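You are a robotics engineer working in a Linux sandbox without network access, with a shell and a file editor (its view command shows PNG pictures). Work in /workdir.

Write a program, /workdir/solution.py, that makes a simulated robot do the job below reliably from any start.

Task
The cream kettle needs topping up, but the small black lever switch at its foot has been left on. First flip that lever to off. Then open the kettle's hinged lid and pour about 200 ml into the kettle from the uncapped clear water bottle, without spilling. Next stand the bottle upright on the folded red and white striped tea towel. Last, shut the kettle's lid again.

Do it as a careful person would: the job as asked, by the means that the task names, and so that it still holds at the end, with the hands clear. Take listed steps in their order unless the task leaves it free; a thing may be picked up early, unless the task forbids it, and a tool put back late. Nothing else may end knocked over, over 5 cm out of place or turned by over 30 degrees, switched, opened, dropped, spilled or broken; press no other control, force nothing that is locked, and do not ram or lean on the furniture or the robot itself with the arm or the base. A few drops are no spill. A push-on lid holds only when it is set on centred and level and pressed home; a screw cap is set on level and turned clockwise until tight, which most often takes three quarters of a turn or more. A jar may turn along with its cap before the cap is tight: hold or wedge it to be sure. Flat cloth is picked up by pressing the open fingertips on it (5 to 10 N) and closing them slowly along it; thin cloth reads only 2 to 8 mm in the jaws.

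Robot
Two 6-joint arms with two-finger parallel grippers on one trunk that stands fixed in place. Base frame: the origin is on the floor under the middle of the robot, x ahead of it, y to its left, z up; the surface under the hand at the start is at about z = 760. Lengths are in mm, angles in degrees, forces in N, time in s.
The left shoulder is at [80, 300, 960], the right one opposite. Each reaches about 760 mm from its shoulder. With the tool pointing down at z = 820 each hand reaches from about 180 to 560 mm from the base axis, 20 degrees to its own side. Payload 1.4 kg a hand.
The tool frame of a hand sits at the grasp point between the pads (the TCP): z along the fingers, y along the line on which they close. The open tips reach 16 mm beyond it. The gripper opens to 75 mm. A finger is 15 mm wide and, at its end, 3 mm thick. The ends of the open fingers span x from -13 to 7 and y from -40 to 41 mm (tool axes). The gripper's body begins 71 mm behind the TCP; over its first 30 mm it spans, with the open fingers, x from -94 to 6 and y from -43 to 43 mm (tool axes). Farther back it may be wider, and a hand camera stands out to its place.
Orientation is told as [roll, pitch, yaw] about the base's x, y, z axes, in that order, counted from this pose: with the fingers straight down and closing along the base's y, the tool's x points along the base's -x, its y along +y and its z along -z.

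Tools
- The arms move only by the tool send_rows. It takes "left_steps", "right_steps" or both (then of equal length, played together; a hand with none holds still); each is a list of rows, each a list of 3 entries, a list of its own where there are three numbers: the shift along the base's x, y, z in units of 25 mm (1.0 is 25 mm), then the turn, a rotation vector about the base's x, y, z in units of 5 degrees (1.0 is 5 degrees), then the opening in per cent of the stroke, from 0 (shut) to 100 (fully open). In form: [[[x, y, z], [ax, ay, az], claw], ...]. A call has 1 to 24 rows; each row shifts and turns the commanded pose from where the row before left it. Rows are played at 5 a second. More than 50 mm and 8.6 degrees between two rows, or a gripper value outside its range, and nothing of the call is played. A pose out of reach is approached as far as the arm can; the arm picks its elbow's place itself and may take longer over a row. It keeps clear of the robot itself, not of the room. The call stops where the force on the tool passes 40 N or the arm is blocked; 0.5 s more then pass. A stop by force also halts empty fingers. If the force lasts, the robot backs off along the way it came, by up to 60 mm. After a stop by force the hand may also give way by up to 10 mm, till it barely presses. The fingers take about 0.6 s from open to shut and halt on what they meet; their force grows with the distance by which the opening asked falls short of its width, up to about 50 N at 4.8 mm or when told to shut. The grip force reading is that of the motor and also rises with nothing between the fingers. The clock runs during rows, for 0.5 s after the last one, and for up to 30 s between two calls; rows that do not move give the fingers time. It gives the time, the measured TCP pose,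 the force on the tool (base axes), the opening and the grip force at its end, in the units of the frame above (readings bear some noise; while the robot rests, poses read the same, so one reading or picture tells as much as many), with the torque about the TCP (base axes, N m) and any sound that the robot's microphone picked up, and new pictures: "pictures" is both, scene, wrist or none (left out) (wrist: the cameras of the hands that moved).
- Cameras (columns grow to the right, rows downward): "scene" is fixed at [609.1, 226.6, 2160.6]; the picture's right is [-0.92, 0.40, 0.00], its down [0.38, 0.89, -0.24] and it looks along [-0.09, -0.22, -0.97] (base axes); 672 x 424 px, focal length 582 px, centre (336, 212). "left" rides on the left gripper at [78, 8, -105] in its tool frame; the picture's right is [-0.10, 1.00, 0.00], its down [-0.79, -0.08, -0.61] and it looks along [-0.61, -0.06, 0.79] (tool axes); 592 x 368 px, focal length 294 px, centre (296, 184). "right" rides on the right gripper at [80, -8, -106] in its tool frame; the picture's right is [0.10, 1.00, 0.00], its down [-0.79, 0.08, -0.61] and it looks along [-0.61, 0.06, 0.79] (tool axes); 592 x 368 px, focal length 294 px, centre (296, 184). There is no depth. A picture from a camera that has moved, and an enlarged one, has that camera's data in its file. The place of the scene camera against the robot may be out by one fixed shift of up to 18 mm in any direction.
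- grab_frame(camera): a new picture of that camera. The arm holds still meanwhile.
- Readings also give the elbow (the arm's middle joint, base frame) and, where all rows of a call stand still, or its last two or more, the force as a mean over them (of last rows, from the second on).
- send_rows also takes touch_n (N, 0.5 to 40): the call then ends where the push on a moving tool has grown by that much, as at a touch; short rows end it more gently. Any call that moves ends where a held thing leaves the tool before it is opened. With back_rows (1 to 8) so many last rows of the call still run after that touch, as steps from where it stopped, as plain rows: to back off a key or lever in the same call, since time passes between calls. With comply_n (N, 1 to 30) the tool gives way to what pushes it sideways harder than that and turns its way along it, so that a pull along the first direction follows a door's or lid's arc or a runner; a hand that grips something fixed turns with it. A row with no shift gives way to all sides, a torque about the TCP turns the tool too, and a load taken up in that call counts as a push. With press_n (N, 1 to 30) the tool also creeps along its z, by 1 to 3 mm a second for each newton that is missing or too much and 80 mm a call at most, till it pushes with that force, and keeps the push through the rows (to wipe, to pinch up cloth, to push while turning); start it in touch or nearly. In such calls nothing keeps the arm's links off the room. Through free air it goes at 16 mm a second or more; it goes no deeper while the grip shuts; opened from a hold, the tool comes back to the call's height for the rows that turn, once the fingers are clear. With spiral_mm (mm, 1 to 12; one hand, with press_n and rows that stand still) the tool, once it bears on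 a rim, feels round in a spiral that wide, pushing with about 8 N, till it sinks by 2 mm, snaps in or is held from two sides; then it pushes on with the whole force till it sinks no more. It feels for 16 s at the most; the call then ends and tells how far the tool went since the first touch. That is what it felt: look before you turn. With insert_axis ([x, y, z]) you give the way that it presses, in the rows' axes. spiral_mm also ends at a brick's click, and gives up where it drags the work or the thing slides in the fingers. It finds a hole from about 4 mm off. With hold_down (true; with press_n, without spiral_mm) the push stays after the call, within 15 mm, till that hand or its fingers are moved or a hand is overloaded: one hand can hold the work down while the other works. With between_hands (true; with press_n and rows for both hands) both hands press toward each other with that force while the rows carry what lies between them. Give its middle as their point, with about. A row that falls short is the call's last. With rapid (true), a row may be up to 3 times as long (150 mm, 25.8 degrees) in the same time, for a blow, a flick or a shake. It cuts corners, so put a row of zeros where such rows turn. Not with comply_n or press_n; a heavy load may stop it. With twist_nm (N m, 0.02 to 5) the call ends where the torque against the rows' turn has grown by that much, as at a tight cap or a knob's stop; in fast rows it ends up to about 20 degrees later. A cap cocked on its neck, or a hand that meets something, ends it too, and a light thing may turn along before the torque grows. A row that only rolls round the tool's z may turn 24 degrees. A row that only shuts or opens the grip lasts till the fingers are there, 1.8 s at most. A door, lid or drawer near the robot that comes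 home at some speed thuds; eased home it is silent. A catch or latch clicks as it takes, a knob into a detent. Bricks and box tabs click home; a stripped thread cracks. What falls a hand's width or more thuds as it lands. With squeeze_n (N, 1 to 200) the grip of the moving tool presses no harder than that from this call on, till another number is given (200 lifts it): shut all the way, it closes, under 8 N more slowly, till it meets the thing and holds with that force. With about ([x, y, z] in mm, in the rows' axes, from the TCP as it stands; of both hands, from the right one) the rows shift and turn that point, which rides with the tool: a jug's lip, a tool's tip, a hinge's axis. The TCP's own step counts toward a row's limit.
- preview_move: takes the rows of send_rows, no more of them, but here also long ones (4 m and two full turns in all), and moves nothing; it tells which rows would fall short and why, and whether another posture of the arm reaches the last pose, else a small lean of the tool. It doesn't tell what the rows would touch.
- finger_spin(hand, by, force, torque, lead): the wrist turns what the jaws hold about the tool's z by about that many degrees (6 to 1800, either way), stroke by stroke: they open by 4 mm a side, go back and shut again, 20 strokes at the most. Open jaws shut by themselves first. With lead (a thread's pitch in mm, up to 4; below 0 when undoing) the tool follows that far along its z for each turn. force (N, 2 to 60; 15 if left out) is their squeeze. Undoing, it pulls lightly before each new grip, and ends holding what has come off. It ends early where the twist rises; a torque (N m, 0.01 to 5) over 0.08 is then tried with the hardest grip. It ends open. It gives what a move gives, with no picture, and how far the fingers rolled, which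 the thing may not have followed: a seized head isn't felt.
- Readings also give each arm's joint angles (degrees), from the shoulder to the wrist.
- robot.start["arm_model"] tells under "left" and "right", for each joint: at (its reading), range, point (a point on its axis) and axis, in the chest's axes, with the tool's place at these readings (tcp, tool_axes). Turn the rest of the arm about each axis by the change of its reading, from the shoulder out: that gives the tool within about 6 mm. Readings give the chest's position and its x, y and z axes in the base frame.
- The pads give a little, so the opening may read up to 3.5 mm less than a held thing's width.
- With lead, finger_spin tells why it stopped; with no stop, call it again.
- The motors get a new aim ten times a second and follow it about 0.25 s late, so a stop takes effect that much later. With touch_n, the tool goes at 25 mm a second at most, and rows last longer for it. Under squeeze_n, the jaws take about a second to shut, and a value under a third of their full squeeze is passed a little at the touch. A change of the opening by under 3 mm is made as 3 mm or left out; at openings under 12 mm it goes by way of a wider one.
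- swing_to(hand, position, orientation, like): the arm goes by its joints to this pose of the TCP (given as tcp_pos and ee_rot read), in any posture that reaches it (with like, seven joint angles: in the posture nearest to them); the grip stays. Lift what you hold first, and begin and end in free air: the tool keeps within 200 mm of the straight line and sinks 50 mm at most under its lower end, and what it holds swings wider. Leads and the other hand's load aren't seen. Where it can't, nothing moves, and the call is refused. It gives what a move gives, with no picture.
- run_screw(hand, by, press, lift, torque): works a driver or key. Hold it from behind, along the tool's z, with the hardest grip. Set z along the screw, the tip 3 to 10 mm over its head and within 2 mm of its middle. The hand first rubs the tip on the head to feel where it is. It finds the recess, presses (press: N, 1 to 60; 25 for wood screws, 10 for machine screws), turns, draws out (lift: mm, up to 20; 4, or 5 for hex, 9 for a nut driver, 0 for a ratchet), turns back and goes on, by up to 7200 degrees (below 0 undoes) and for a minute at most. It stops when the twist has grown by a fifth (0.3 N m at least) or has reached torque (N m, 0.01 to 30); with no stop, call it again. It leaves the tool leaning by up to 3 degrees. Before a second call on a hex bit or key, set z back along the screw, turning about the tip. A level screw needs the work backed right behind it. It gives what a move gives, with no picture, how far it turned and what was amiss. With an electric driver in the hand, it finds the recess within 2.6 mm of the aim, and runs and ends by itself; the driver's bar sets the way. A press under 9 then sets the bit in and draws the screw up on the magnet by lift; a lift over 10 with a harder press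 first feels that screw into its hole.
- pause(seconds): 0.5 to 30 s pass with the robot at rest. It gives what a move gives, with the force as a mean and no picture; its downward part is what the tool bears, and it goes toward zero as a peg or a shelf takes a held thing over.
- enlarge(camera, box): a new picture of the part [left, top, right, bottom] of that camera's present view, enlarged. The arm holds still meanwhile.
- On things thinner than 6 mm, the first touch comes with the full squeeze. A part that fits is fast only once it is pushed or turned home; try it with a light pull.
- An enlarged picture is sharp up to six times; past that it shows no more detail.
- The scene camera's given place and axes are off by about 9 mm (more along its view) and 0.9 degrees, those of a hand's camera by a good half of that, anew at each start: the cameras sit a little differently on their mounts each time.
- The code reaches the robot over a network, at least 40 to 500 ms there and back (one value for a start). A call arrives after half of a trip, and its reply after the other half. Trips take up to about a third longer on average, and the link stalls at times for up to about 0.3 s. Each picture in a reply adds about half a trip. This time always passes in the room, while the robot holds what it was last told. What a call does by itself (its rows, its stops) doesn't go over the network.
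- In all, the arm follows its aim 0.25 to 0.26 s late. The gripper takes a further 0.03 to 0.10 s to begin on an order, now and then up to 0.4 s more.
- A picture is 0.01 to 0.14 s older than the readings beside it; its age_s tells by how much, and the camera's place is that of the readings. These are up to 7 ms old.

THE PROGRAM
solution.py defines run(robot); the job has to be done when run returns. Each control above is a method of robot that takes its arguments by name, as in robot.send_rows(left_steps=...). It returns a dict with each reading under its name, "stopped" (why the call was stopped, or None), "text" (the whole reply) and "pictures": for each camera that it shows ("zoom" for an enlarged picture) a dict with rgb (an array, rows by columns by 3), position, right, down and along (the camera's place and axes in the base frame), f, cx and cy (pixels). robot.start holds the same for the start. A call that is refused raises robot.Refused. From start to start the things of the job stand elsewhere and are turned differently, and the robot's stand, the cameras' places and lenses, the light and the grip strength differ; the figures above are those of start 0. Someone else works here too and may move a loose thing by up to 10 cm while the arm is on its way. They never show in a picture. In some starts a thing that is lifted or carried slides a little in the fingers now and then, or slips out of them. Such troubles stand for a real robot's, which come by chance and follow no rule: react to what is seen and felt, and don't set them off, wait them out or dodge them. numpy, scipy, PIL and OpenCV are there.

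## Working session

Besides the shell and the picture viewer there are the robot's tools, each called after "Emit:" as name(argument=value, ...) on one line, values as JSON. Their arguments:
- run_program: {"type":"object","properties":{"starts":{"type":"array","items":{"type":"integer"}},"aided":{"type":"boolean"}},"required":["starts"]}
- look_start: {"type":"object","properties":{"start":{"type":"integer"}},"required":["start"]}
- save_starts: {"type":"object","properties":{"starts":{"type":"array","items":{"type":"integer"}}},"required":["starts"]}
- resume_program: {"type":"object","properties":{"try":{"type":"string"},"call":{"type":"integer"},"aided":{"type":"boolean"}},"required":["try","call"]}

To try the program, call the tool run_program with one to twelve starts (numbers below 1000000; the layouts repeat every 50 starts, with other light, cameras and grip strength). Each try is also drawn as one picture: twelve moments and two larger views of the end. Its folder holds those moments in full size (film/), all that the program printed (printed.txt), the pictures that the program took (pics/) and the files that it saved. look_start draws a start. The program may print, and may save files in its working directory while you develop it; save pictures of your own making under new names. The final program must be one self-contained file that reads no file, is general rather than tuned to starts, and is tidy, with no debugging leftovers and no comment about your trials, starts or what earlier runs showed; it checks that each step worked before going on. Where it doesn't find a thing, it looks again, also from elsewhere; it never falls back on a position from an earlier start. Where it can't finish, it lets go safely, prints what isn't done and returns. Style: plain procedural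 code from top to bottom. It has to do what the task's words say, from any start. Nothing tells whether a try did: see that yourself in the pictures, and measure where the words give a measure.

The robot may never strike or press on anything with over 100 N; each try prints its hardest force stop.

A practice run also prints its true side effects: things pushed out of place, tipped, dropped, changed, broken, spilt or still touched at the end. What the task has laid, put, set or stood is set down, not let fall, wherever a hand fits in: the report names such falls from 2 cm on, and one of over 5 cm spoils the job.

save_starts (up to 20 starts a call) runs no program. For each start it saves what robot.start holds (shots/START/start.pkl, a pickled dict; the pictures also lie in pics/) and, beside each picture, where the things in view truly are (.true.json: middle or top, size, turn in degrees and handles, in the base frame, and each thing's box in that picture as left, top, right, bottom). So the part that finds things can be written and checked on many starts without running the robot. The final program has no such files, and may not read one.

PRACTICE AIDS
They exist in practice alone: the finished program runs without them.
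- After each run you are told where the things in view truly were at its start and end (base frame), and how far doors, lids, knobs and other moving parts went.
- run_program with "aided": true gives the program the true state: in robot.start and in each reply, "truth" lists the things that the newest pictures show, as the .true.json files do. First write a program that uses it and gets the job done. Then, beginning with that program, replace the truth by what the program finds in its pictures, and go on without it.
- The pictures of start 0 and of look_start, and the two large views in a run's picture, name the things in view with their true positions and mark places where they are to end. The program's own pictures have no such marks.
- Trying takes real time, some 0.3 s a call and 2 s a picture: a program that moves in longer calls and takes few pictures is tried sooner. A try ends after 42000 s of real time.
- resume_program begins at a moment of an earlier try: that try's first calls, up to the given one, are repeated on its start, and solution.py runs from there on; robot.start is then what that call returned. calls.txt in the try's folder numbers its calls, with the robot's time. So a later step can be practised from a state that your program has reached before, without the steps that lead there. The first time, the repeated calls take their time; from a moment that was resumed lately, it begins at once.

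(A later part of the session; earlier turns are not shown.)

```bash
cd /workdir/dev; cat parts/b_move.py parts/d_room.py
```

```text
# ---------------------------------------------------------------- moving

def send(job, arm, poses, **options):
    """Play commanded poses as rows. Returns why the call was stopped, or None."""
    rows, last = [], arm["aim"]
    for pose in poses:
        rows.append([((pose[0] - last[0]) / 25).tolist(), (turn_of(pose[1] @ last[1].T) / 5).tolist(),
                     100 * arm["opening"] / STROKE])
        last = pose
    reply = job["robot"].send_rows(**{arm["hand"] + "_steps": rows}, **options)
    for each in job["arms"].values():
        take_readings(each, reply)
    job["clicked"] |= "click" in reply["text"]
    arm["aim"] = read_pose(reply, arm["hand"]) if reply["stopped"] else last
    arm["adrift"] |= bool(reply["stopped"]) or OUT_OF_REACH in reply["text"]
    if OUT_OF_REACH in reply["text"] and not reply["stopped"]:
        command = forward(arm["told"], arm["read"] + arm["sag"] + give_to_load(arm, arm["read"], arm["load"]))
        if length(command[0] - last[0]) > 25:
            arm["aim"] = command
        return OUT_OF_REACH
    return reply["stopped"]


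def confirm_aim(job, arm):
    """After rows that were stopped or fell short the command is not known exactly: give it anew as a whole."""
    if arm["adrift"]:
        angles = Rotation.from_matrix(arm["aim"][1] @ TOOL_DOWN).as_euler("xyz", degrees=True)
        take_readings(arm, job["robot"].swing_to(hand=arm["hand"], position=arm["aim"][0].tolist(),
                                                 orientation=angles.tolist(), like=arm["posture"]))
        arm["adrift"] = False


def eased(arm, commands, speed):
    """The rows, call by call, that ease in and out along a chain of joint commands."""
    fine = np.array([a + t * (b - a) for a, b in zip(commands, commands[1:]) for t in (0, .25, .5, .75)]
                    + [commands[-1]])
    poses = [forward(arm, q) for q in fine]
    steps = [max(length(b[0] - a[0]), 5.8 * length(turn_of(b[1] @ a[1].T))) + 1e-6
             for a, b in zip(poses, poses[1:])]
    run = np.r_[0, np.cumsum(steps)]
    calls = int(np.ceil(1.5 * run[-1] / speed / 23))
    count = int(np.ceil(1.5 * run[-1] / speed / calls)) + 1
    t = np.arange(1, count + 1) / count
    marks = run[-1] * (np.arange(calls)[:, None] + t * t * (3 - 2 * t)) / calls
    return np.stack([np.interp(marks, run, column) for column in fine.T], -1)


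def follow(job, arm, path, speed=40.0, push=None, load=None):
    """Move through true joint angles, with the commands ahead of the friction.

    speed is the longest row in mm; with None each posture is one row. push is the force to end with
    where the hand is in touch with something; such a move learns nothing about the joints' sag. load
    is the mass that the hand bears at the end. Returns why the move was stopped, or None.
    """
    wanted = np.array([arm["read"]] + [q - misreading(arm, q) - arm["slack"] for q in path])
    ways, way = [arm["way"]], arm["way"]
    for step in np.diff(wanted, axis=0):
        way = np.clip(way + step / 0.2, -1, 1)
        ways.append(way)
    commands = wanted + arm["sag"] + FRICTION_LAG * np.array(ways)
    loads = np.linspace(arm["load"], arm["load"] if load is None else load, len(commands))[1:]
    commands[1:] += [give_to_load(arm, q, mass) for q, mass in zip(path, loads)]
    arm["load"] = loads[-1]
    extra = np.zeros(6) if push is None else give_under(arm, path[-1], push, forward(arm, path[-1])[0])
    commands += np.linspace(arm["extra"], extra, len(commands))
    commands[0] = inverse(arm["told"], arm["aim"])
    for rows in [commands[1:]] if speed is None else eased(arm, commands, speed):
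        stopped = send(job, arm, [forward(arm["told"], q) for q in rows])
        if stopped:
            arm.update(sag=np.zeros(6), way=np.zeros(6), extra=np.zeros(6))
            return stopped
    arm["way"], arm["extra"] = way, extra
    if push is None:
        arm["sag"] = np.clip(arm["sag"] + 0.7 * (wanted[-1] - arm["read"]), -8, 8)
    return None


def solved(arm, poses):
    path = [inverse(arm, pose) for pose in poses]
    if min(map(leeway, path)) < -3:
        raise Unfinished("the %s arm cannot reach far enough" % arm["hand"])
    return path


def glide(job, arm, pose, speed=15.0, **options):
    """Move the tool in a straight line."""
    now = tool_now(arm)
    count = 1 + int(max(length(pose[0] - now[0]) / 15, length(turn_of(pose[1] @ now[1].T)) / 5))
    return follow(job, arm, solved(arm, between(now, pose, count)), speed, **options)


def reach(job, arm, pose, speed=10.0, tolerance=1.5):
    """Glide to a pose and correct until the tool rests there. Returns whether it came near."""
    for attempt in range(6):
        now = tool_now(arm)
        miss = max(length(pose[0] - now[0]), 2 * length(turn_of(pose[1] @ now[1].T)))
        if miss < tolerance or attempt == 5 or glide(job, arm, pose, speed if attempt == 0 else 6):
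            break
    return miss < tolerance + 4


def set_fingers(job, arm, opening, **options):
    arm["opening"] = opening
    send(job, arm, [arm["aim"]] * 4, **options)


# ---------------------------------------------------------------- keeping clear

PARKED = np.array([0.0, -15, 95, 80, 0, 0])
BOTTLE_SHAPE = [(31, 3), (32, 40), (32, 90), (32, 135), (24, 158), (18, 175), (17, 195), (13, 213)]
BOTTLE_POINTS = np.vstack([circle(r, z, np.arange(0, 360, 30)) for r, z in BOTTLE_SHAPE])
FINGER_POINTS = np.array([(6, 3, 16), (-7, 3, 16), (6, 8, -5), (-26, 8, -5), (6, 14, -25), (-44, 14, -25),
                          (6, 30, -62), (-25, 30, -62), (-50, 30, -62), (-72, 30, -62), (-94, 30, -62)])
BODY_POINTS = np.array(list(itertools.product((6, -44, -94), (-43, 0, 43), (-62, -100)))
                       + list(itertools.product((61, 97), (-26, 26), (-124, -88))) + [(40, 0, -108)]
                       + [(-9, 0, -130), (-79, 0, -130), (-44, 35, -130), (-44, -35, -130)])
COMPASS = circle(1, 0, np.arange(0, 360, 15))
STAND = list(itertools.product((-76, 170), (-430, 430), [0]))
LIMB_RADII = (38, 38, 38, 35, 35, 35, 35, 45, 35)


def arm_points(arm, q, gap, tips=True, hold=None):
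    """Balls that cover the held bottle, the hand and, last, the arm: middles and radii."""
    tool, (shoulder, elbow, wrist, palm) = links(arm, q)
    finger = FINGER_POINTS[0 if tips else 4:] + [0, gap / 2, 0]
    held = BOTTLE_POINTS[:0] if hold is None else placed(hold, BOTTLE_POINTS)
    hand = placed(tool, np.vstack([held, finger, finger * [1, -1, 1], BODY_POINTS]))
    limbs = [palm, (palm + wrist) / 2, *np.linspace(wrist, elbow, 6), (shoulder + elbow) / 2]
    return np.vstack([hand, limbs]), np.r_[np.zeros(len(hand)), LIMB_RADII]


def outside(*excess):
    """Distance from a box or a drum, given the excess over each of its half sizes."""
    excess = np.array(excess)
    return np.linalg.norm(np.maximum(excess, 0), axis=0) + np.minimum(excess.max(0), 0)


def lid_frame(angle):
    """What the lid's swing does to the kettle's frame."""
    return HINGE - ry(-angle) @ HINGE, ry(-angle)


def distance_to_kettle(job, points):
    local = within(job["kettle"], points)
    x, y, z = local.T
    r = np.hypot(x, y)
    u, v, w = within(lid_frame(job["lid"]), local).T
    return np.min([outside(r - kettle_radius(z), z - RIM), outside(r - 90, z - 24),
                   outside(np.hypot(x - 55, y) - 25, abs(z - 200) - 13),
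                   outside(abs(x + 100) - 42, abs(y) - 13, abs(z - 125) - 85),
                   outside(np.hypot(u, v) - 62, abs(w - 218) - 7),
                   length(np.c_[u, v, w] - KNOB) - 12,
                   length(local - circle(112, 32, LEVER_BEARING)) - 20], 0)


def distance_to_bottle(job, points, radii):
    """How far balls are from the standing bottle, with a margin that grows with their size."""
    u, v, w = (points - job["bottle"]).T
    return np.minimum(outside(np.hypot(u, v) - 32, w - 150), outside(np.hypot(u, v) - 18, w - LIP[2])) - 1.25 * radii


def clearance(job, arm, q, gap=None, tips=True):
    """The least distance of the arm, and of the bottle that it holds, from all else.

    Walls may stand anywhere beyond the hull of the robot at its start and the things of the job.
    Other things may stand anywhere on the table but round those things, so the hand comes low
    only there, and only once it is known where the bottle is.
    """
    points, radii = arm_points(arm, q, arm["opening"] if gap is None else gap, tips, arm["hold"])
    x, y, z = points.T
    gaps = [outside(abs(x - 47) - 123, abs(y) - 430, abs(z - 828) - 28)]
    things = []
    if job["kettle"] is not None:
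        gaps.append(distance_to_kettle(job, points))
        things = [(job["kettle"][0], 310)] + [(job[name], 250) for name in ("bottle", "towel") if job[name] is not None]
    walls = np.max([job["extent"]] + [COMPASS @ place + radius - 50 for place, radius in things], 0)
    gaps.append(50 + (walls - points @ COMPASS.T).min(1))
    room = [z - TABLE - 200]
    if job["bottle"] is not None:
        room += [radius - length((points - place)[:, :2]) for place, radius in things]
        if all(each["hold"] is None for each in (arm, other_arm(job, arm))):
            gaps.append(distance_to_bottle(job, points, radii) + radii)
    theirs, sizes = other_arm(job, arm)["resting"]
    bare = 0 if arm["hold"] is None else len(BOTTLE_POINTS)
    return min((np.min(gaps, 0) - radii).min(), np.max(room, 0)[radii == 0].min(),
               (z - radii)[bare:].min() - TABLE - 12,
               (length(points[:, None] - theirs) - radii[:, None] - sizes).min() - 25)


def other_arm(job, arm):
    return job["arms"]["left" if arm["hand"] == "right" else "right"]


def joint_line(start, end):
    count = 1 + int(abs(end - start).max() / 4)
    return [start + t * (end - start) for t in np.linspace(0, 1, count + 1)[1:]]


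def route(job, arm, start, goal, widening=1.0):
    """A short clear way between two postures, in legs; or None.

    Near its ends it may come as close to things as they are; the room widens by so many mm a degree.
    """
    ends = np.array([start, goal])
    room = np.array([clearance(job, arm, q) for q in ends])

    def clear(q):
        return clearance(job, arm, q) > min(35, (room - 4 + widening * abs(q - ends).max(1)).min())

    withdrawn = [inverse(arm, shifted(backed(forward(arm, q), back), up * UP))
                 for q in ends for back in (0, 40, 90) for up in (0, 40, 90, 150, 220)]
    drawn_in = [q + share * (PARKED - q) * [0, 1, 1, 1, 0, 0] for q in ends for share in (0, 0.3, 0.6, 1)]
    scattered = drawn_in + np.random.default_rng(0).normal(size=(16, 8, 6)) * [10, 12, 16, 20, 14, 8]
    others = [*withdrawn, *drawn_in, *np.vstack(scattered)]
    stops = np.array([start, goal] + [q for q in others if leeway(q) > 0 and clear(q)])
    cost = length(stops[:, None] - stops) + 25
    for _ in range(600):
        onward = dijkstra(cost, indices=1, return_predecessors=True)[1]
        if onward[0] < 0:
            break
        order = [0]
        while order[-1] != 1:
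            order.append(onward[order[-1]])
        legs = {(a, b): joint_line(stops[a], stops[b]) for a, b in zip(order, order[1:])}
        blocked = [pair for pair, leg in legs.items() if not all(map(clear, leg))]
        if not blocked:
            return list(legs.values())
        for a, b in blocked:
            cost[a, b] = cost[b, a] = np.inf
    return route(job, arm, start, goal, widening / 3) if widening > 0.1 else None


def travel(job, arm, goal):
    for _ in range(2):
        legs = route(job, arm, joints_now(arm), goal) if clearance(job, arm, goal) > 0 else None
        if legs is None:
            raise Unfinished("no clear way for the %s arm" % arm["hand"])
        stopped = next(filter(None, (follow(job, arm, leg) for leg in legs)), None)
        if stopped is None:
            return
        if stopped != OUT_OF_REACH:
            raise Unfinished("the %s arm was stopped on its way" % arm["hand"])
    if abs(joints_now(arm) - goal).max() > 10:
        raise Unfinished("the %s arm cannot reach far enough" % arm["hand"])


def parked(arm):
    return np.r_[arm["home"][0], PARKED[1:]]


def park(job, arm):
    travel(job, arm, parked(arm))


# ---------------------------------------------------------------- looking round

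def spot_kettle(job, view, doubt):
    """The kettle's pose as this picture shows it, given a doubt in degrees about the camera's."""
    known = None if job["kettle"] is None else fit_kettle(view, job["kettle"], doubt, 8 * doubt)
    if known is not None and view["share"] > 0.8:
        return known
    other = dict(view)
    fresh = fit_kettle(other, search_kettle(view, doubt), doubt, 8 * doubt)
    if fresh is None or (known is not None and len(other["edges"][0]) < 1.15 * len(view["edges"][0])):
        return known
    view.update(other)
    return fresh


def viewpoints(job, arm, target, nearest, farthest, lowest=0):
    """Postures clear of everything that have the target in view from between two distances."""
    found = []
    for out, swing, height, roll in itertools.product((130, 210, 290, 370, 450, 530), range(-60, 61, 15),
                                                      (900, 980, 1060, 1150, 1240), (-70, 0, 70)):
        eye = np.r_[arm["root"][:2], 0] + circle(out, height, swing)
        if nearest < length(eye - target) < farthest and eye[0] > 150 and abs(eye[1]) < 430 and height > lowest:
            q = inverse(arm, pose_seeing(arm, eye, target, roll))
            if leeway(q) > 6 and clearance(job, arm, q, STROKE) > 45:
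                found.append(q)
    return found


def kettle_viewpoints(job, arm, nearest, farthest):
    """Viewpoints for the kettle, from the side that shows its gauge if there are enough of those."""
    postures = viewpoints(job, arm, placed(job["kettle"], [0, 0, 110]), nearest, farthest)
    eyes = [within(job["kettle"], camera_at(arm, forward(arm, q))[0]) for q in postures]
    facing = [q for q, eye in zip(postures, eyes) if 25 < bearing(eye) < 119]
    return facing if len(facing) >= 10 else postures


def unlike(postures, others):
    """How far each posture is from the nearest of the others."""
    return length((np.array(postures)[:, None] - others) * [1, 1, 1, 1, 1, 0.5]).min(1)


def like_first(postures, near):
    return sorted(postures, key=lambda q: unlike([q], [near])[0])


def tour(job, arm, postures, count):
    """Go to the first few postures that are unlike each other, and yield a picture from each."""
    visited = []
    for q in postures:
        fresh = not visited or unlike([q], visited)[0] > 25
        if len(visited) < count and fresh and route(job, arm, joints_now(arm), q) is not None:
            visited.append(q)
            travel(job, arm, q)
            yield look(job, arm)


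def learn_from(job, arm, view):
    """Add a picture of the kettle to the arm's calibration; begin afresh if the kettle has been moved."""
    sure = len(arm["views"]) >= 3
    pose = spot_kettle(job, view, 2 if sure else 5)
    if pose is not None:
        if sure and length((pose[0] - arm["kettle"][0])[:2]) > 35:
            arm["views"].clear()
        arm["views"].append(view)
        job["kettle"] = pose
        measure_mount(arm)
        calibrate(job, arm)


def study_kettle(job, arm, count, nearest, farthest):
    """Look at the kettle from unlike postures, to learn its place and how the joints misread."""
    used = [view["read"] for view in arm["views"]] or [PARKED]
    for _ in range(2 * count):
        choices = kettle_viewpoints(job, arm, nearest, farthest)
        if len(arm["views"]) >= count or not choices:
            break
        used.append(choices[int(np.argmax(unlike(choices, used)))])
        for view in tour(job, arm, used[-1:], 1):
            learn_from(job, arm, view)
    park(job, arm)


def find_kettle(job):
    for bend, (swing, aside) in itertools.product((65, 85), ((25, 0), (0, 20), (50, 0), (0, 55))):
        for arm in job["arms"].values():
            posture = np.array([parked(arm)[0] - swing * arm["side"], -5, 90, bend, aside * arm["side"], 0])
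            if clearance(job, arm, posture) > 30:
                travel(job, arm, posture)
                learn_from(job, arm, look(job, arm))
                if arm["views"]:
                    return arm
                park(job, arm)
    raise Unfinished("the kettle was not found")


def observe(job, target, marks, read, misfit, nearest, farthest):
    """Look at a place with the free hands until read makes something of a picture; else return None.

    The fingers should not hide the marks. misfit rates the way from the place to the camera.
    """
    options = []
    for arm in job["arms"].values():
        def cost(q):
            camera = camera_at(arm, forward(arm, q))
            shown = sample(arm["lens"]["free"], pixels(arm["lens"], camera, marks))
            return misfit(camera[0] - target) + abs(q[5]) / 5 + 60 * (1 - shown.min())

        if arm["hold"] is None:
            postures = sorted(viewpoints(job, arm, target, nearest, farthest), key=cost)
            options += [(cost(q), arm, postures) for q in postures[:1]]
    for _, arm, postures in sorted(options, key=lambda option: option[0]):
        readings = (read(job, arm, view) for view in tour(job, arm, postures, 2))
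        found = next((reading for reading in readings if reading is not None), None)
        park(job, arm)
        if found is not None:
            return found
    return None


def find(job, name):
    """Search for the bottle or the towel: where it was last seen, where most hints agree, and all round."""
    spot, height, slope = (spot_bottle, 160, 28) if name == "bottle" else (spot_towel, 40, 70)
    places = [(400, 150), (380, -120), (350, 380), (600, 150), (400, -300), (600, -150), (180, 520), (180, -520)]
    if job[name] is not None:
        places.insert(0, job[name][:2])
    job.update({name: None, "hints": []})
    tried = [(0, 0)]
    for place in places:
        for _ in range(2):
            tried.append(place)
            target = np.r_[place, TABLE + height]
            job[name] = observe(job, target, [target], spot,
                                lambda way: abs(elevation(way) - slope) + abs(length(way) - 380) / 8, 250, 650)
            if job[name] is not None:
                return
            hints = np.array([hint for hint in job["hints"] if length(hint - tried).min() > 40])
            if len(hints) == 0:
                break
            place = hints[(length(hints[:, None] - hints) < 30).sum(1).argmax()]
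    raise Unfinished("the %s was not found" % name)


def examine(job, marks, bearings, angle_of):
    """The angle of the kettle's part that moves between the marks, seen from low down along one of the bearings."""
    part = np.mean(marks, 0)
    target = placed(job["kettle"], part * [0.7, 0.7, 0.35] + 80 * UP)

    def misfit(way):
        line = np.linspace(placed(job["kettle"], part), target + way, 30) - job["bottle"]
        hidden = outside(length(line[:, :2]) - 32, line[:, 2] - LIP[2]).min() < 35
        askew = abs(wrapped(bearing(way @ job["kettle"][1]) - np.array(bearings))).min()
        return askew + abs(elevation(line[-1] - line[0]) - 8) + length(way) / 20 + 99 * hidden

    def read(job, arm, view):
        pose = spot_kettle(job, view, 0.3)
        if pose is None:
            return None
        job["kettle"] = pose
        return angle_of(job, arm)

    angle = observe(job, target, placed(job["kettle"], marks), read, misfit, 280, 600)
    if angle is None:
        raise Unfinished("the kettle is out of sight")
    return angle


def survey(job):
    arms = list(job["arms"].values())
    for arm in arms:
        place, axes = tool_now(arm)
        if glide(job, arm, (place + 130 * UP, ry(-15) @ axes), 40):
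            raise Unfinished("the %s arm cannot rise" % arm["hand"])
        park(job, arm)
    finder = find_kettle(job)
    for arm in sorted(arms, key=lambda arm: arm is not finder):
        study_kettle(job, arm, 6, 330, 750)
    find(job, "bottle")
    find(job, "towel")
    for arm in arms:
        study_kettle(job, arm, 12, 250, 520)


def sight_kettle(job, arm, near):
    """Refresh the kettle's pose with this hand, from a posture like the one given. Returns whether it stayed put."""
    for view in tour(job, arm, like_first(kettle_viewpoints(job, arm, 250, 520), near), 4):
        pose = spot_kettle(job, view, 0.3)
        if pose is not None:
            before, job["kettle"] = job["kettle"], pose
            return length(pose[0] - before[0]) < 15
    raise Unfinished("the %s hand cannot see the kettle" % arm["hand"])


def face_kettle(job, plan):
    """Make a plan, and make sure with the hand that it names that the kettle is where the plan has it."""
    find(job, "bottle")
    for _ in range(4):
        arm, pose, choice = plan(job)
        if sight_kettle(job, arm, inverse(arm, pose)):
            return arm, choice
        park(job, arm)
    raise Unfinished("the kettle does not stay in place")
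```

```bash
cd /workdir/dev; cat parts/e_lever.py parts/f_lid.py parts/c_things.py; cat hook.py
```

```text
# ---------------------------------------------------------------- the lever

def hook_pose(job, style, back=0.0, height=12.0):
    """The tool with its lower fingertip under the lever's paddle, or drawn back from there."""
    askew, pitch, roll = style
    axes = pointing(LEVER_BEARING + 180 - askew, pitch, roll)
    tip = circle(114, height, LEVER_BEARING) - back * unit(axes[:, 2] * [1, 1, 0])
    return chained(job["kettle"], (tip - axes @ [-0.5, -np.sign(roll) * HOOK_GAP / 2, 16], axes))


def plan_hook(job):
    """The arm that reaches the lever best, a pose on its way, and how it holds its hand."""
    best = -np.inf, None
    for arm, style in itertools.product(job["arms"].values(),
                                        itertools.product(range(0, 61, 10), (33,), (90, -90))):
        path = [inverse(arm, hook_pose(job, style, *place)) for place in ((45, 60), (23, 12), (0, 12), (0, 35))]
        joints = min(map(leeway, path))
        if joints > 2:
            room = min(clearance(job, arm, q, HOOK_GAP, tips=False) for q in path)
            score = min(joints, 15) + joints / 20 + min(room, 8) * 2 - abs(style[0] - 20) / 4
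            best = max(best, (score, (arm, hook_pose(job, style, 45, 60), style)), key=lambda entry: entry[0])
    if best[1] is None:
        raise Unfinished("the lever is out of reach")
    return best[1]


def lever_angle(job, arm):
    """How far the lever is pressed down, as this hand sees it."""
    paddle = np.array(list(itertools.product((24, 54), (-13, 13), (-3.5, 3.5))))
    view = look_closely(job, arm, placed(job["kettle"], circle(110, 32, LEVER_BEARING)), 45)
    base = circle(91, np.array([[0], [33]]), np.arange(0, 360, 10)).reshape(-1, 3)
    return angle_shown(job, view, lambda angle: [(LEVER_PIVOT + paddle @ ry(angle).T) @ rz(LEVER_BEARING).T],
                       np.arange(-4, LEVER_ON + 5), base)


def pinch_lever(job, arm, style):
    """Squeeze the paddle between slanted fingertips: that turns it up without tipping the light kettle."""
    set_fingers(job, arm, HOOK_GAP)
    travel(job, arm, solved(arm, [hook_pose(job, style, 45, 60)])[0])
    if reach(job, arm, hook_pose(job, style, 27, 24), 15, 2):
        for back in (23, 0):
            glide(job, arm, hook_pose(job, style, back), 8, push=NO_PUSH)
        if length(tool_now(arm)[0] - hook_pose(job, style)[0]) < 7:
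            glide(job, arm, hook_pose(job, style), 10, push=2 * UP)
            job["clicked"] = False
            for force in (8, 22, 30, 40, 50, 200):
                if not job["clicked"]:
                    set_fingers(job, arm, 0, squeeze_n=force)
            glide(job, arm, hook_pose(job, style, 0, 20), 30, push=NO_PUSH)
            set_fingers(job, arm, HOOK_GAP, squeeze_n=200)
        glide(job, arm, hook_pose(job, style, 30, 28))
    glide(job, arm, hook_pose(job, style, 45, 60))
    set_fingers(job, arm, STROKE)


def switch_off(job):
    for _ in range(3):
        arm, style = face_kettle(job, plan_hook)
        pinch_lever(job, arm, style)
        park(job, arm)
        sides = LEVER_BEARING - 75, LEVER_BEARING + 75
        if examine(job, circle(125, np.array([22, 42]), LEVER_BEARING), sides, lever_angle) < LEVER_ON / 2:
            return
    raise Unfinished("the lever stays on")


# ---------------------------------------------------------------- the lid

# Ways to hold the shut lid: the point held, the tool's axes, the TCP's offset, the least width, a cost
SIDE_GRIPS = [dict(point=KNOB, axes=pointing(heading, pitch), offset=np.array([low, 0, 6]), width=15,
                   cost=abs(abs(heading) - 78) / 4 + (6 - low) / 2)
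              for heading in np.r_[-110:-59:5, 60:111:5] for pitch, low in ((3, 6), (-1, 5), (-4, 3))]
FRONT_GRIPS = [dict(point=KNOB, axes=pointing(heading, -5), offset=np.array([1, 0, -4]), width=15,
                    cost=abs(heading - 180) / 4) for heading in range(150, 211, 5)]
EDGE_GRIPS = [dict(point=circle(53, 216, -0.85 * heading), axes=pointing(heading, pitch, 90 * np.sign(heading)),
                   offset=np.zeros(3), width=4, cost=abs(abs(heading) - 90) / 4 + pitch / 2)
              for heading in np.r_[-110:-79:5, 80:111:5] for pitch in (0, 4)]


def on_lid(job, grip, angle, lead=0.0, back=0.0, up=0.0):
    """The tool holding the lid at an angle, turned ahead of it by lead; or drawn back from there."""
    axes = ry(-lead) @ grip["axes"]
    place = grip["point"] + up * UP + axes @ (grip["offset"] - [0, 0, back])
    return chained(job["kettle"], chained(lid_frame(angle), (place, axes)))


def plan_lid(job, arms, *ways):
    """Each way is a choice of grips and an angle to swing to; the first that can be followed is taken.

    Returns the best arm for it, a pose before the lid, and the grip with that angle.
    """
    for grips, goal in ways:
        stages = [(job["lid"], 55), *((angle, 0) for angle in np.linspace(job["lid"], goal, 5)), (goal, 55)]
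        best = -np.inf, None
        for arm, grip in itertools.product(arms, grips):
            poses = [on_lid(job, grip, angle, back=back) for angle, back in stages]
            path = [inverse(arm, pose) for pose in poses]
            joints = min(map(leeway, path))
            if joints > -2:
                room = min(clearance(dict(job, lid=angle), arm, q, KNOB_GAP, tips=False)
                           for q, (angle, _) in zip(path, stages))
                spare = min(distance_to_bottle(job, *arm_points(arm, q, KNOB_GAP)).min() for q in path)
                score = min(joints, 12) + joints / 20 + 2 * min(room, 8) + min(spare, 30) / 1.5 - grip["cost"]
                if spare > 12 and score > best[0]:
                    best = score, (arm, poses[0], (grip, goal))
        if best[1] is not None:
            return best[1]
    raise Unfinished("the lid is out of reach")


def lid_angle(job, arm):
    """How far the lid is open, as this hand sees it."""
    around = np.arange(0, 360, 10)
    disc = np.vstack([circle(61, 213, around), circle(58, 218, around), circle(35, 224, around)])
    disc[:, 0] = np.minimum(disc[:, 0], 48)
    knob = KNOB + np.vstack([circle(r, z, around) for r, z in ((6, -12), (12.5, -1), (12.5, 4), (7, 8.5))])
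    view = look_closely(job, arm, placed(job["kettle"], [0, 0, 250]), 100)
    angles = np.arange(0, LID_OPEN + 5, 4)
    return angle_shown(job, view, lambda angle: [placed(lid_frame(angle), part) for part in (disc, knob)],
                       angles, circle(60, RIM, around))


def lid_stands_open(job):
    """Look at the lid. It rests only shut, on its catch or nearly upright."""
    marks = [placed(lid_frame(angle), KNOB + [x, 0, 0]) for angle in (0, LID_OPEN) for x in (-30, 20)]
    upright = examine(job, marks, (-90, 90), lid_angle) > LID_OPEN / 2
    job["lid"] = max(job["lid"], LID_OPEN - 7) if upright else min(job["lid"], LID_AJAR)
    return upright


def grip_lid(job, arm, grip):
    """Go to the lid with the fingers half open and shut them. Returns whether they hold it."""
    set_fingers(job, arm, KNOB_GAP)
    travel(job, arm, solved(arm, [on_lid(job, grip, job["lid"], back=55, up=8)])[0])
    return (reach(job, arm, on_lid(job, grip, job["lid"], back=35, up=6), tolerance=2.5)
            and close_on_lid(job, arm, grip))


def close_on_lid(job, arm, grip):
    if reach(job, arm, on_lid(job, grip, job["lid"]), 8):
        set_fingers(job, arm, 0, squeeze_n=200)
    return grip["width"] < arm["gap"] < 28


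def leave_lid(job, arm, grip):
    set_fingers(job, arm, KNOB_GAP)
    glide(job, arm, on_lid(job, grip, job["lid"], back=5, up=5), 8)
    glide(job, arm, on_lid(job, grip, job["lid"], back=55, up=8))
    set_fingers(job, arm, STROKE)
    park(job, arm)


def lid_held_at(job, arm, grip):
    """The lid's angle that the hand's place stands for, and how far the hand is off its arc."""
    now = within(job["kettle"], placed(tool_now(arm), -grip["offset"]))[::2] - HINGE[::2]
    shut = (grip["point"] - HINGE)[::2]
    return bearing(now) - bearing(shut), length(now) - length(shut)


def swing_lid(job, arm, grip, goal):
    """Take the lid round its hinge, at first only a little. Returns whether it came along."""
    for stop in sorted({min(job["lid"] + 21, goal), goal}):
        path = [on_lid(job, grip, angle) for angle in np.linspace(job["lid"], stop, 12)[1:]]
        follow(job, arm, solved(arm, path), 8, push=NO_PUSH)
        job["lid"] = np.clip(lid_held_at(job, arm, grip)[0], 0, LID_OPEN)
        if job["lid"] < stop - 11:
            return False
    return True


def undo_catch(job, arm, grip):
    """Twist and lift the knob ever harder, leaning against the kettle's tipping, until the lid gives.

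    The twist turns the knob in the fingers, so they let go of it afterwards.
    """
    before = np.array(lid_held_at(job, arm, grip))
    for step in range(1, 11):
        push = job["kettle"][1] @ [min(0.3 + 0.4 * step, 2), 0, 1.2 + 0.3 * step]
        glide(job, arm, on_lid(job, grip, 0, min(4 * step, 28)), 8, push=push)
        angle, astray = lid_held_at(job, arm, grip) - before
        if arm["gap"] < 15 or astray < -15 or (angle > 6.5 and astray > -3):
            break
    glide(job, arm, tool_now(arm), 8, push=NO_PUSH)
    set_fingers(job, arm, KNOB_GAP)
    job["lid"] = LID_AJAR
    return angle > 6.5


def hand_lid_over(job):
    """Where the knob's arc leads out of reach, one hand raises the lid a little and the other takes its edge."""
    helper, (knob, _) = face_kettle(job, lambda job: plan_lid(job, job["arms"].values(), (FRONT_GRIPS, LID_RAISED)))
    if not (grip_lid(job, helper, knob) and swing_lid(job, helper, knob, LID_RAISED)):
        return leave_lid(job, helper, knob)
    taker, pose, (edge, _) = plan_lid(job, [other_arm(job, helper)], (EDGE_GRIPS, LID_OPEN))
    sight_kettle(job, taker, inverse(taker, pose))
    held = grip_lid(job, taker, edge)
    leave_lid(job, helper, knob)
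    if held:
        swing_lid(job, taker, edge, LID_OPEN + 1)
    leave_lid(job, taker, edge)


def open_lid(job):
    ways = (SIDE_GRIPS, LID_OPEN), (SIDE_GRIPS, LID_LOW)
    for _ in range(4):
        arm, (grip, goal) = face_kettle(job, lambda job: plan_lid(job, job["arms"].values(), *ways))
        undone = grip_lid(job, arm, grip) and undo_catch(job, arm, grip)
        if undone and goal == LID_OPEN and close_on_lid(job, arm, grip):
            swing_lid(job, arm, grip, LID_OPEN + 1)
        leave_lid(job, arm, grip)
        if undone and goal == LID_LOW:
            hand_lid_over(job)
        if lid_stands_open(job):
            return
    raise Unfinished("the lid does not stay open")


def shut_lid(job):
    """Lower the lid by its knob, or by its edge until the knob is in reach, and press it home till it clicks."""
    ways = [(SIDE_GRIPS, 1)] + [(EDGE_GRIPS, LID_LOW + more) for more in (0, 8, 16, 28)]
    job["clicked"] = False
    lid_stands_open(job)
    for _ in range(5):
        arm, (grip, goal) = face_kettle(job, lambda job: plan_lid(job, job["arms"].values(), *ways))
        if grip_lid(job, arm, grip):
            swing_lid(job, arm, grip, goal)
            if goal < LID_LOW:
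                for force in (2, 4, 7, 11, 16):
                    if not job["clicked"] and arm["gap"] > 15:
                        glide(job, arm, on_lid(job, grip, 0), 15, push=-force * UP)
                glide(job, arm, on_lid(job, grip, 0), 15, push=NO_PUSH)
        leave_lid(job, arm, grip)
        if not lid_stands_open(job) and job["clicked"]:
            return
    raise Unfinished("the lid does not latch")


# ---------------------------------------------------------------- finding the bottle and the towel

def bottle_marks(eye, blur):
    """Pairs of points on and beside the neck ring, the label's stripes and its sides, and their kinds."""
    around = bearing(eye) + np.linspace(-1, 1, 13) * 62
    half = np.degrees(np.arccos(min(32 / length(eye[:2]), 1)))
    sides = bearing(eye) + np.array([-half, half])
    pairs = []

    def add(kind, on, beside):
        pairs.append(np.c_[on.reshape(-1, 3), beside.reshape(-1, 3), np.full(on.size // 3, kind)])

    add(0, circle(16, RING, around), circle(16, RING + 2 + 2 * blur, around))
    add(0, circle(16.5 - blur, RING, np.repeat(sides, 3)), circle(17 + 2 * blur, RING, np.repeat(sides, 3)))
    add(1, circle(32, 61.6 + min(blur, 2.4), around), circle(32, 61.6 - 1.5 * blur, around))
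    add(1, circle(32 - blur, 64, np.repeat(sides, 3)), circle(32 + blur, 64, np.repeat(sides, 3)))
    add(2, circle(32, 111, around), circle(32, np.resize([110 - 1.5 * blur, 114 + blur], 13), around))
    heights = np.linspace(70, 106, 6)[:, None]
    add(3, circle(32 - blur, heights, sides), circle(32 + blur, heights, sides))
    table = np.vstack(pairs)
    return table[:, :3], table[:, 3:6], table[:, 6]


def bottle_evidence(view, places, turns, blur, play):
    """How well each of the four kinds of marks shows, for many poses of the bottle; and how much is in sight.

    The label's thin upper stripe counts as met within play pixels.
    """
    on, beside, kinds = bottle_marks(within((places[0], turns[0]), view["camera"][0]), blur)
    blue = np.clip(-view["yellow"] / 0.6, 0, 1).astype(np.float32)
    maps = np.dstack([np.clip((view["yellow"] - 0.25) / 0.5, 0, 1), blue, view["light"], view["free"],
                      cv2.dilate(blue, np.ones((2 * play + 1, 2 * play + 1)))])
    a, b = (sample(maps, pixels(view, view["camera"], places[:, None] + points @ turns.transpose(0, 2, 1)))
            for points in (on, beside))
    step = np.choose(kinds.astype(int), [a[..., 0] - b[..., 0], a[..., 1] - b[..., 1],
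                                         np.minimum(2 * (a[..., 4] - b[..., 1]), 0.6),
                                         np.minimum(4 * abs(a[..., 2] - b[..., 2]), 1)])
    free = a[..., 3] * b[..., 3]
    return [np.stack([x[:, kinds == kind].mean(1) for kind in range(4)], 1) for x in (step * free, free)]


def fit_bottle(view, guess, spread):
    """The bottle's pose near a guess and how well its marks show; spread is for shift and turn in its frame."""
    draw, spread, found = np.random.default_rng(0), np.array(spread), []
    pixel = length(guess[0] + 120 * UP - view["camera"][0]) / view["f"]
    for width in (0.4, 1, 1):
        middle, scatter = np.zeros(6), width ** 2 * np.eye(6)
        for count, blur, play in ((3000, 5, 3), (1000, 4, 2), (600, 3, 1.3), (400, 2, 0.8), (300, 1.5, 0.4),
                                  (300, 1.5, 0), (200, 1.5, 0)):
            x = np.vstack([middle, draw.multivariate_normal(middle, scatter, count)])
            turns = guess[1] @ Rotation.from_rotvec(np.radians(x[:, 3:] * spread[3:])).as_matrix()
            places = placed(guess, x[:, :3] * spread[:3] + 90 * UP) - 90 * turns[:, :, 2]
            shown, free = bottle_evidence(view, places, turns, np.clip(blur * pixel, 1, 3.5), round(play / pixel))
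            cost = 0.01 * (x ** 2).sum(1) - shown @ [1, 1, 1, 0.25]
            best, *close = np.argsort(cost)[:24]
            middle, scatter = x[best], 1.4 * np.cov(x[close].T) + 0.1 * scatter
        found.append((cost[best], (places[best], turns[best]), shown[best] / np.maximum(free[best], 0.5)))
    return min(found, key=lambda entry: entry[0])[1:]


def ray_to_level(view, uv, height):
    eye, axes = view["camera"]
    ray = axes @ np.r_[(uv - view["centre"]) / view["f"], 1]
    return eye + ray * (height - eye[2]) / ray[2]


def level_at(job, place):
    """The height of what a bottle stands on there."""
    on_towel = job["towel"] is not None and length(place[:2] - job["towel"][:2]) < 80
    return TABLE + TOWEL_TOP * on_towel


def spot_bottle(job, arm, view):
    """The foot of a standing bottle that shows its yellow neck ring and, enlarged, its label; or None.

    A ring alone leaves a hint.
    """
    gold = ((view["yellow"] > 0.33) & (view["red"] > -0.05) & (view["free"] > 0)).astype(np.uint8)
    likely = []
    for left, top, wide, high, _ in cv2.connectedComponentsWithStats(cv2.dilate(gold, np.ones((3, 3))))[2][1:]:
        middle = np.array([left + wide / 2, top + high / 2])
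        level = level_at(job, ray_to_level(view, middle, TABLE + TOWEL_TOP + RING))
        neck = ray_to_level(view, middle, level + RING)
        size = max(wide, high) * within(view["camera"], neck)[2] / view["f"]
        if 15 < size < 55 and 60 < neck[0] < 850 and abs(neck[1]) < 750:
            guess = neck - RING * UP, rz(bearing(neck - view["camera"][0]))
            likely.append((*fit_bottle(view, guess, [20, 6, 3, 0.5, 0.5, 0]), level))
            job["hints"].append(neck[:2])
    for pose, shown, level in sorted(likely, key=lambda entry: -entry[1][:3].sum())[:2]:
        if shown[0] > 0.1:
            close = look_closely(job, arm, pose[0] + 130 * UP, 100)
            pose, shown = fit_bottle(close, pose, [15, 4, 3, 0.5, 0.5, 0])
            if shown[0] > 0.35 and shown[1] + shown[2] > 0.3 and min(shown[2:]) > 0.15:
                return np.r_[pose[0][:2], level]
    return None


def spot_towel(job, arm, view):
    """The middle of the top of the red and white towel, or None. A part of it leaves a hint."""
    cell, corner = 3.0, np.array([60, -600])
    x, y = np.meshgrid(np.arange(230), np.arange(420))
    grid = np.dstack([corner + cell * np.dstack([x, y]), np.full(x.shape, TABLE + TOWEL_TOP / 2)])
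    uv = pixels(view, view["camera"], grid)
    red = (sample(view["red"], uv) > 0.5) & (sample(view["yellow"], uv) < 0.2) & (sample(view["free"], uv) > 0.5)
    red = cv2.medianBlur(red.astype(np.uint8), 3)
    count, labels = cv2.connectedComponents(cv2.dilate(red, np.ones((13, 13))))
    for label in range(1, count):
        cells = np.argwhere((labels == label) & (red > 0))[:, ::-1].astype(np.float32)
        middle, sides, _ = cv2.minAreaRect(cells)
        if 90 < cell * max(sides) < 200 and 0.2 < len(cells) / (np.prod(sides) + 1) < 0.85:
            place = corner + cell * np.array(middle)
            if cell * min(sides) > 118 and cell * max(sides) > 148:
                return np.r_[place, TABLE + TOWEL_TOP]
            job["hints"].append(place)
    return None


# ================= development hooks
import sys,time,pickle,traceback
np.set_printoptions(precision=1,suppress=True,linewidth=220)
_out=None
def P(*a): print(*a,file=_out,flush=True)
class Tap:
    def __init__(s,robot):
        s._r=robot; s.start=robot.start; s.Refused=robot.Refused; s.log=[('start',{},robot.start)]; s.truth={}; s.n=0; s.t=0; s._note(robot.start)
    def _note(s,r):
        s.t=r.get('t',s.t)
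        for t in r.get('truth',[]):
            o=s.truth.get(t['name']); s.truth[t['name']]=t
            if o and 'centre' in t and length(np.subtract(o['centre'],t['centre']))>8 and t['name'] not in('kettle lid','kettle switch','lid','dial') and 'cord' not in t['name'] and not (t['name']=='water bottle' and _job and any(a['hold'] is not None for a in _job[0]['arms'].values())): P('   MOVED',s.n,t['name'],o['centre'],t['centre'],t.get('tilt'))
    def __getattr__(s,name):
        f=getattr(s._r,name)
        def call(**kw):
            t0=time.time(); r=f(**kw); r['real']=time.time()-t0; s.n+=1; s._note(r)
            s.log.append((name,kw,r))
            odd=[l for l in r['text'].split('\n') if not l.startswith(('left_','right_','t:','chest','head')) and 'joints allow' not in l] if name not in('grab_frame','enlarge') else []
            if odd or r.get('stopped'): P('   !',s.n,name,r.get('stopped'),str(odd)[:200])
            return r
        return call
def _tr(job,n,k): return job['robot'].truth.get(n,{}).get(k)
def _kerr(job):
    k=job['robot'].truth.get('kettle')
    if not k or job['kettle'] is None: return ''
    a=np.radians(k['yaw']); K=np.array(k['centre'])-31.4*np.array([np.cos(a),np.sin(a),0]); K[2]=760
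    return f"Kerr {job['kettle'][0]-K} {wrapped(bearing(job['kettle'][1][:,0])-k['yaw']-180):.1f} tilt {k['tilt']}"
def _berr(job,p):
    b=job['robot'].truth.get('water bottle')
    return '' if not b or p is None else f"Berr {placed(p,[0,0,106.5])-b['centre']} tilt {np.degrees(np.arccos(min(1,p[1][2,2]))):.1f}/{b['tilt']}"
def _snap(job):
    j={k:v for k,v in job.items() if k!='robot'}
    j['arms']={h:{k:v for k,v in a.items() if k not in('views','brightest')} for h,a in job['arms'].items()}
    return pickle.dumps(j)
_snaps={}; _views=[]
def _wrap(name,show):
    f=globals()[name]
    def g(job,*a,**k):
        n0=job['robot'].n
        if name in STEPS: _snaps[name]=(n0,_snap(job))
        r=f(job,*a,**k)
        s=show(job,r,*a)
        if s is not None: P(f"{n0:3d}-{job['robot'].n:3d} {job['robot'].t:5.0f} {name}",s)
        return r
    globals()[name]=g
STEPS=('survey','switch_off','open_lid','fill_kettle','stand_bottle','shut_lid')
for _n in STEPS: _wrap(_n,lambda job,r:'=====')
_wrap('study_kettle',lambda job,r,arm,*a:f"{arm['hand']} {len(arm['views'])} {_kerr(job)} off {arm['offsets']}")
_wrap('sight_kettle',lambda job,r,arm,*a:f"{arm['hand']} {arm['read'].round()} {_kerr(job)}")
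_wrap('find',lambda job,r,name:f"{name} {job[name]} true {_tr(job,'water bottle' if name=='bottle' else 'folded tea towel','centre')}")
_wrap('plan_hook',lambda job,r:(r[0]['hand'],r[2]))
_wrap('plan_lid',lambda job,r,*a:(r[0]['hand'],round(bearing(r[2][0]['axes'][:,2])),r[2][0]['offset'],r[2][1]))
_wrap('plan_bottle',lambda job,r:(r[0]['hand'],r[2][0][0],np.array(r[2][1])))
_wrap('lever_angle',lambda job,r,arm:(arm['hand'],r if r is None else float(r),_tr(job,'kettle switch','now'),_kerr(job)))
_wrap('lid_angle',lambda job,r,arm:(arm['hand'],r if r is None else float(r),_tr(job,'kettle lid','now'),_kerr(job)))
_wrap('swing_lid',lambda job,r,arm,g,goal:(r,goal,round(job['lid'],1)))
_wrap('grip_lid',lambda job,r,arm,*a:(bool(r),arm['gap']))
_wrap('lid_held_at',lambda job,r,arm,g:(np.array(r),arm['gap']))
_wrap('set_fingers',lambda job,r,arm,o:(arm['gap'],job['robot'].log[-1][2][arm['hand']+'_finger_force']) if o==0 else None)
_wrap('reach',lambda job,r,arm,pose,*a:None if r else f"MISS {tool_now(arm)[0]-pose[0]}")
_wrap('sight_bottle',lambda job,r,arm,d:f"{r} {_berr(job,(job['bottle'],np.eye(3)))}")
_wrap('check_hold',lambda job,r,arm:f"{arm['hold'][0]} {np.degrees(arm['hold'][1][:,2])} {_berr(job,bottle_now(arm))} gap {arm['gap']}")
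_wrap('weigh',lambda job,r,arm:round(r))
_wrap('tip',lambda job,r,arm,way,a,*x:f"{a[0]:.1f}->{max(a[1:]):.1f}->{a[-1]:.1f} is {np.degrees(np.arccos(bottle_now(arm)[1][2,2])):.1f} lip {within(job['kettle'],placed(bottle_now(arm),rz(-way[1])@LIP))} {r} real {job['robot'].log[-1][2]['real']:.0f}")
_wrap('bring_to_kettle',lambda job,r,*a:f"{np.array(r)} {_kerr(job)}")
_wrap('set_down',lambda job,r,arm,foot:f"{job['bottle']} foot {foot}")
_nv=new_view
def new_view(arm,picture):
    v=_nv(arm,picture)
    if _job: _views.append((_job[0]['robot'].n,arm['hand'],dict(rgb=picture['rgb'],f=picture['f'],cx=picture['cx'],cy=picture['cy']),_snap(_job[0]),dict(_job[0]['robot'].truth)))
    return v
_job=[]; _nj=new_job
def new_job(robot):
    if RESUME:
        job=pickle.loads(pickle.load(open(f'/workdir/runs/{RESUME[0]}/snaps.pkl','rb'))[RESUME[1]][1]); job['robot']=robot
        for a in job['arms'].values(): a.update(views=[],brightest=0)
        for n in STEPS[:STEPS.index(RESUME[1])]: globals()[n]=lambda job:None
    else: job=_nj(robot)
    for n in SKIP: globals()[n]=lambda job:None
    _job[:]=[job]; return job
_run=run
def run(robot):
    global _out
    _out=open('out.txt','w'); tap=Tap(robot); t=time.time()
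    try: _run(tap)
    except Exception: P(traceback.format_exc()); print(traceback.format_exc()[-500:])
    P('calls',tap.n,'real',round(time.time()-t),'cpu',round(time.process_time()))
    pickle.dump([(n,k,{a:b for a,b in r.items() if a!='pictures'}) for n,k,r in tap.log],open('log.pkl','wb'))
    pickle.dump(_snaps,open('snaps.pkl','wb')); pickle.dump(_views,open('views.pkl','wb'))
RESUME=None; SKIP=()
```

```bash
cd /workdir/runs; ls | tail -8; grep -n "" 034_start3/out.txt | tail -45 | cut -c1-220; cat 034_start3/printed.txt | head
```

```text
032_start32
033_start44
034_start11
034_start17
034_start3
034_start32
034_start4
034_start43
29:130-131   286 lid_angle ('left', 80.0, 81.8, 'Kerr [-0.6  2.5 -0.5] 0.5 tilt 0')
30: 92-132   291 open_lid =====
31:132-138   309 find bottle [158.  554.3 760. ] true [161.0, 554.0, 866.0]
32:138-138   309 plan_bottle ('left', array([75.1,  0. , 39.5]), array([283.5,  75. ,  75. ]))
33:138-140   314 sight_kettle left [ 60. -13. 126.  47. -50. -23.] Kerr [-0.7  3.8 -0.8] 0.2 tilt 0
34:142-151   339 weigh 59
35:156-157   349 sight_bottle True Berr [-3.4  8.3  5.5] tilt 0.0/0
36:162-163   355 sight_bottle True Berr [-4.6  5.4  5.4] tilt 0.0/0
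37:164-165   358 sight_bottle True Berr [-4.9  9.1  6.5] tilt 0.0/0
38:166-167   362 set_fingers (57.1, 11.3)
39:167-168   364 set_fingers (56.7, 13.1)
40:172-173   381 check_hold [72.5 -1.3 39.5] [-50.7  -0.4 -26.7] Berr [ 4.2 -4.4  2.6] tilt 1.0/1 gap 56.7
41:169-178   393 bring_to_kettle [283.5  75.   75. ] Kerr [-0.7  3.8 -0.8] 0.2 tilt 0
42:179-188   414 weigh 505
43:188-189   414 check_hold [72.8 -1.5 39.2] [-50.7  -0.4 -26.7] Berr [ 4.  -4.9  2.9] tilt 0.2/2 gap 56.7
44:189-191   421 tip 3.0->55.0->55.0 is 54.1 lip [ 25.9 -13.6 308.4] None real 6
45:192-193   425 tip 58.4->75.5->75.5 is 75.1 lip [ 25.9 -13.9 296.2] None real 37
46:193-194   430 tip 76.8->88.4->82.4 is 82.3 lip [ 25.2 -11.9 286.3] None real 446
47:194-196   437 tip 78.0->73.7->0.0 is 1.0 lip [112.1 -68.3 363.5] None real 6
48:196-205   456 weigh 364
49:205-206   456 check_hold [72.2  0.3 40. ] [-50.8  -0.4 -26.5] Berr [ 5.6 -1.4  3.5] tilt 0.7/1 gap 56.7
50:206-208   463 tip 3.0->55.0->55.0 is 54.4 lip [ 24.6 -14.1 311.1] None real 6
51:209-210   468 tip 59.5->82.1->82.1 is 82.0 lip [ 26.1 -12.6 291.9] None real 52
52:210-211   473 tip 82.9->89.5->83.5 is 83.3 lip [ 25.3 -12.3 283.7] None real 383
53:211-213   480 tip 78.9->74.5->0.0 is 1.1 lip [111.3 -68.  363.9] None real 7
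54:213-222   500 weigh 317
55:222-223   500 check_hold [72.1 -0.5 40.2] [-50.7  -0.1 -26.7] Berr [ 5.8 -2.7  3.4] tilt 0.7/1 gap 56.5
56:132-223   500 fill_kettle =====
57:223-228   515 find towel [230.4 195.  777. ] true [234.0, 209.0, 768.0]
58:231-232   528 check_hold [76.2 -1.  41.5] [-50.8  -0.2 -26.5] Berr [ 1.4 -7.   1.9] tilt 0.5/1 gap 56.5
59:228-239   542 set_down [266.9 169.  778.2] foot [264.2 173.5 777. ]
60:239-240   542 sight_bottle True Berr [  2.8 -23.4   3.7] tilt 0.0/0
61:242-247   565 find towel [232.  196.8 777. ] true [234.0, 209.0, 768.0]
62:256-257   586 sight_bottle False Berr [  2.8 -23.4   3.7] tilt 0.0/0
63:259-260   589 sight_bottle False Berr [  2.8 -23.4   3.7] tilt 0.0/0
64:263-267   606 find bottle [263.3 175.1 777. ] true [265.0, 177.0, 883.0]
65:267-272   623 find towel [231.4 194.2 777. ] true [234.0, 209.0, 768.0]
66:280-281   645 sight_bottle True Berr [ 0.9  3.8 -2.8] tilt 0.0/0
67:283-284   648 sight_bottle True Berr [ 1.3  4.  -2.4] tilt 0.0/0
68:286-287   651 sight_bottle True Berr [ 0.9  3.8 -1.9] tilt 0.0/0
69:289-290   656 set_fingers (57.1, 7.9)
70:290-291   658 set_fingers (55.5, 14.6)
71:325-326   743 check_hold [100.   -0.4  13.9] [-55.9   0.4 -12.6] Berr [ 4.   3.  -3.2] tilt 1.2/1 gap 55.5
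72:324-333   758 set_down [266.8 183.4 774.6] foot [265.9 180.8 774.6]
73:calls 337 real 2227 cpu 41
Stopped: the towel was not found. Not done: stand the bottle on the towel; shut the lid.
```

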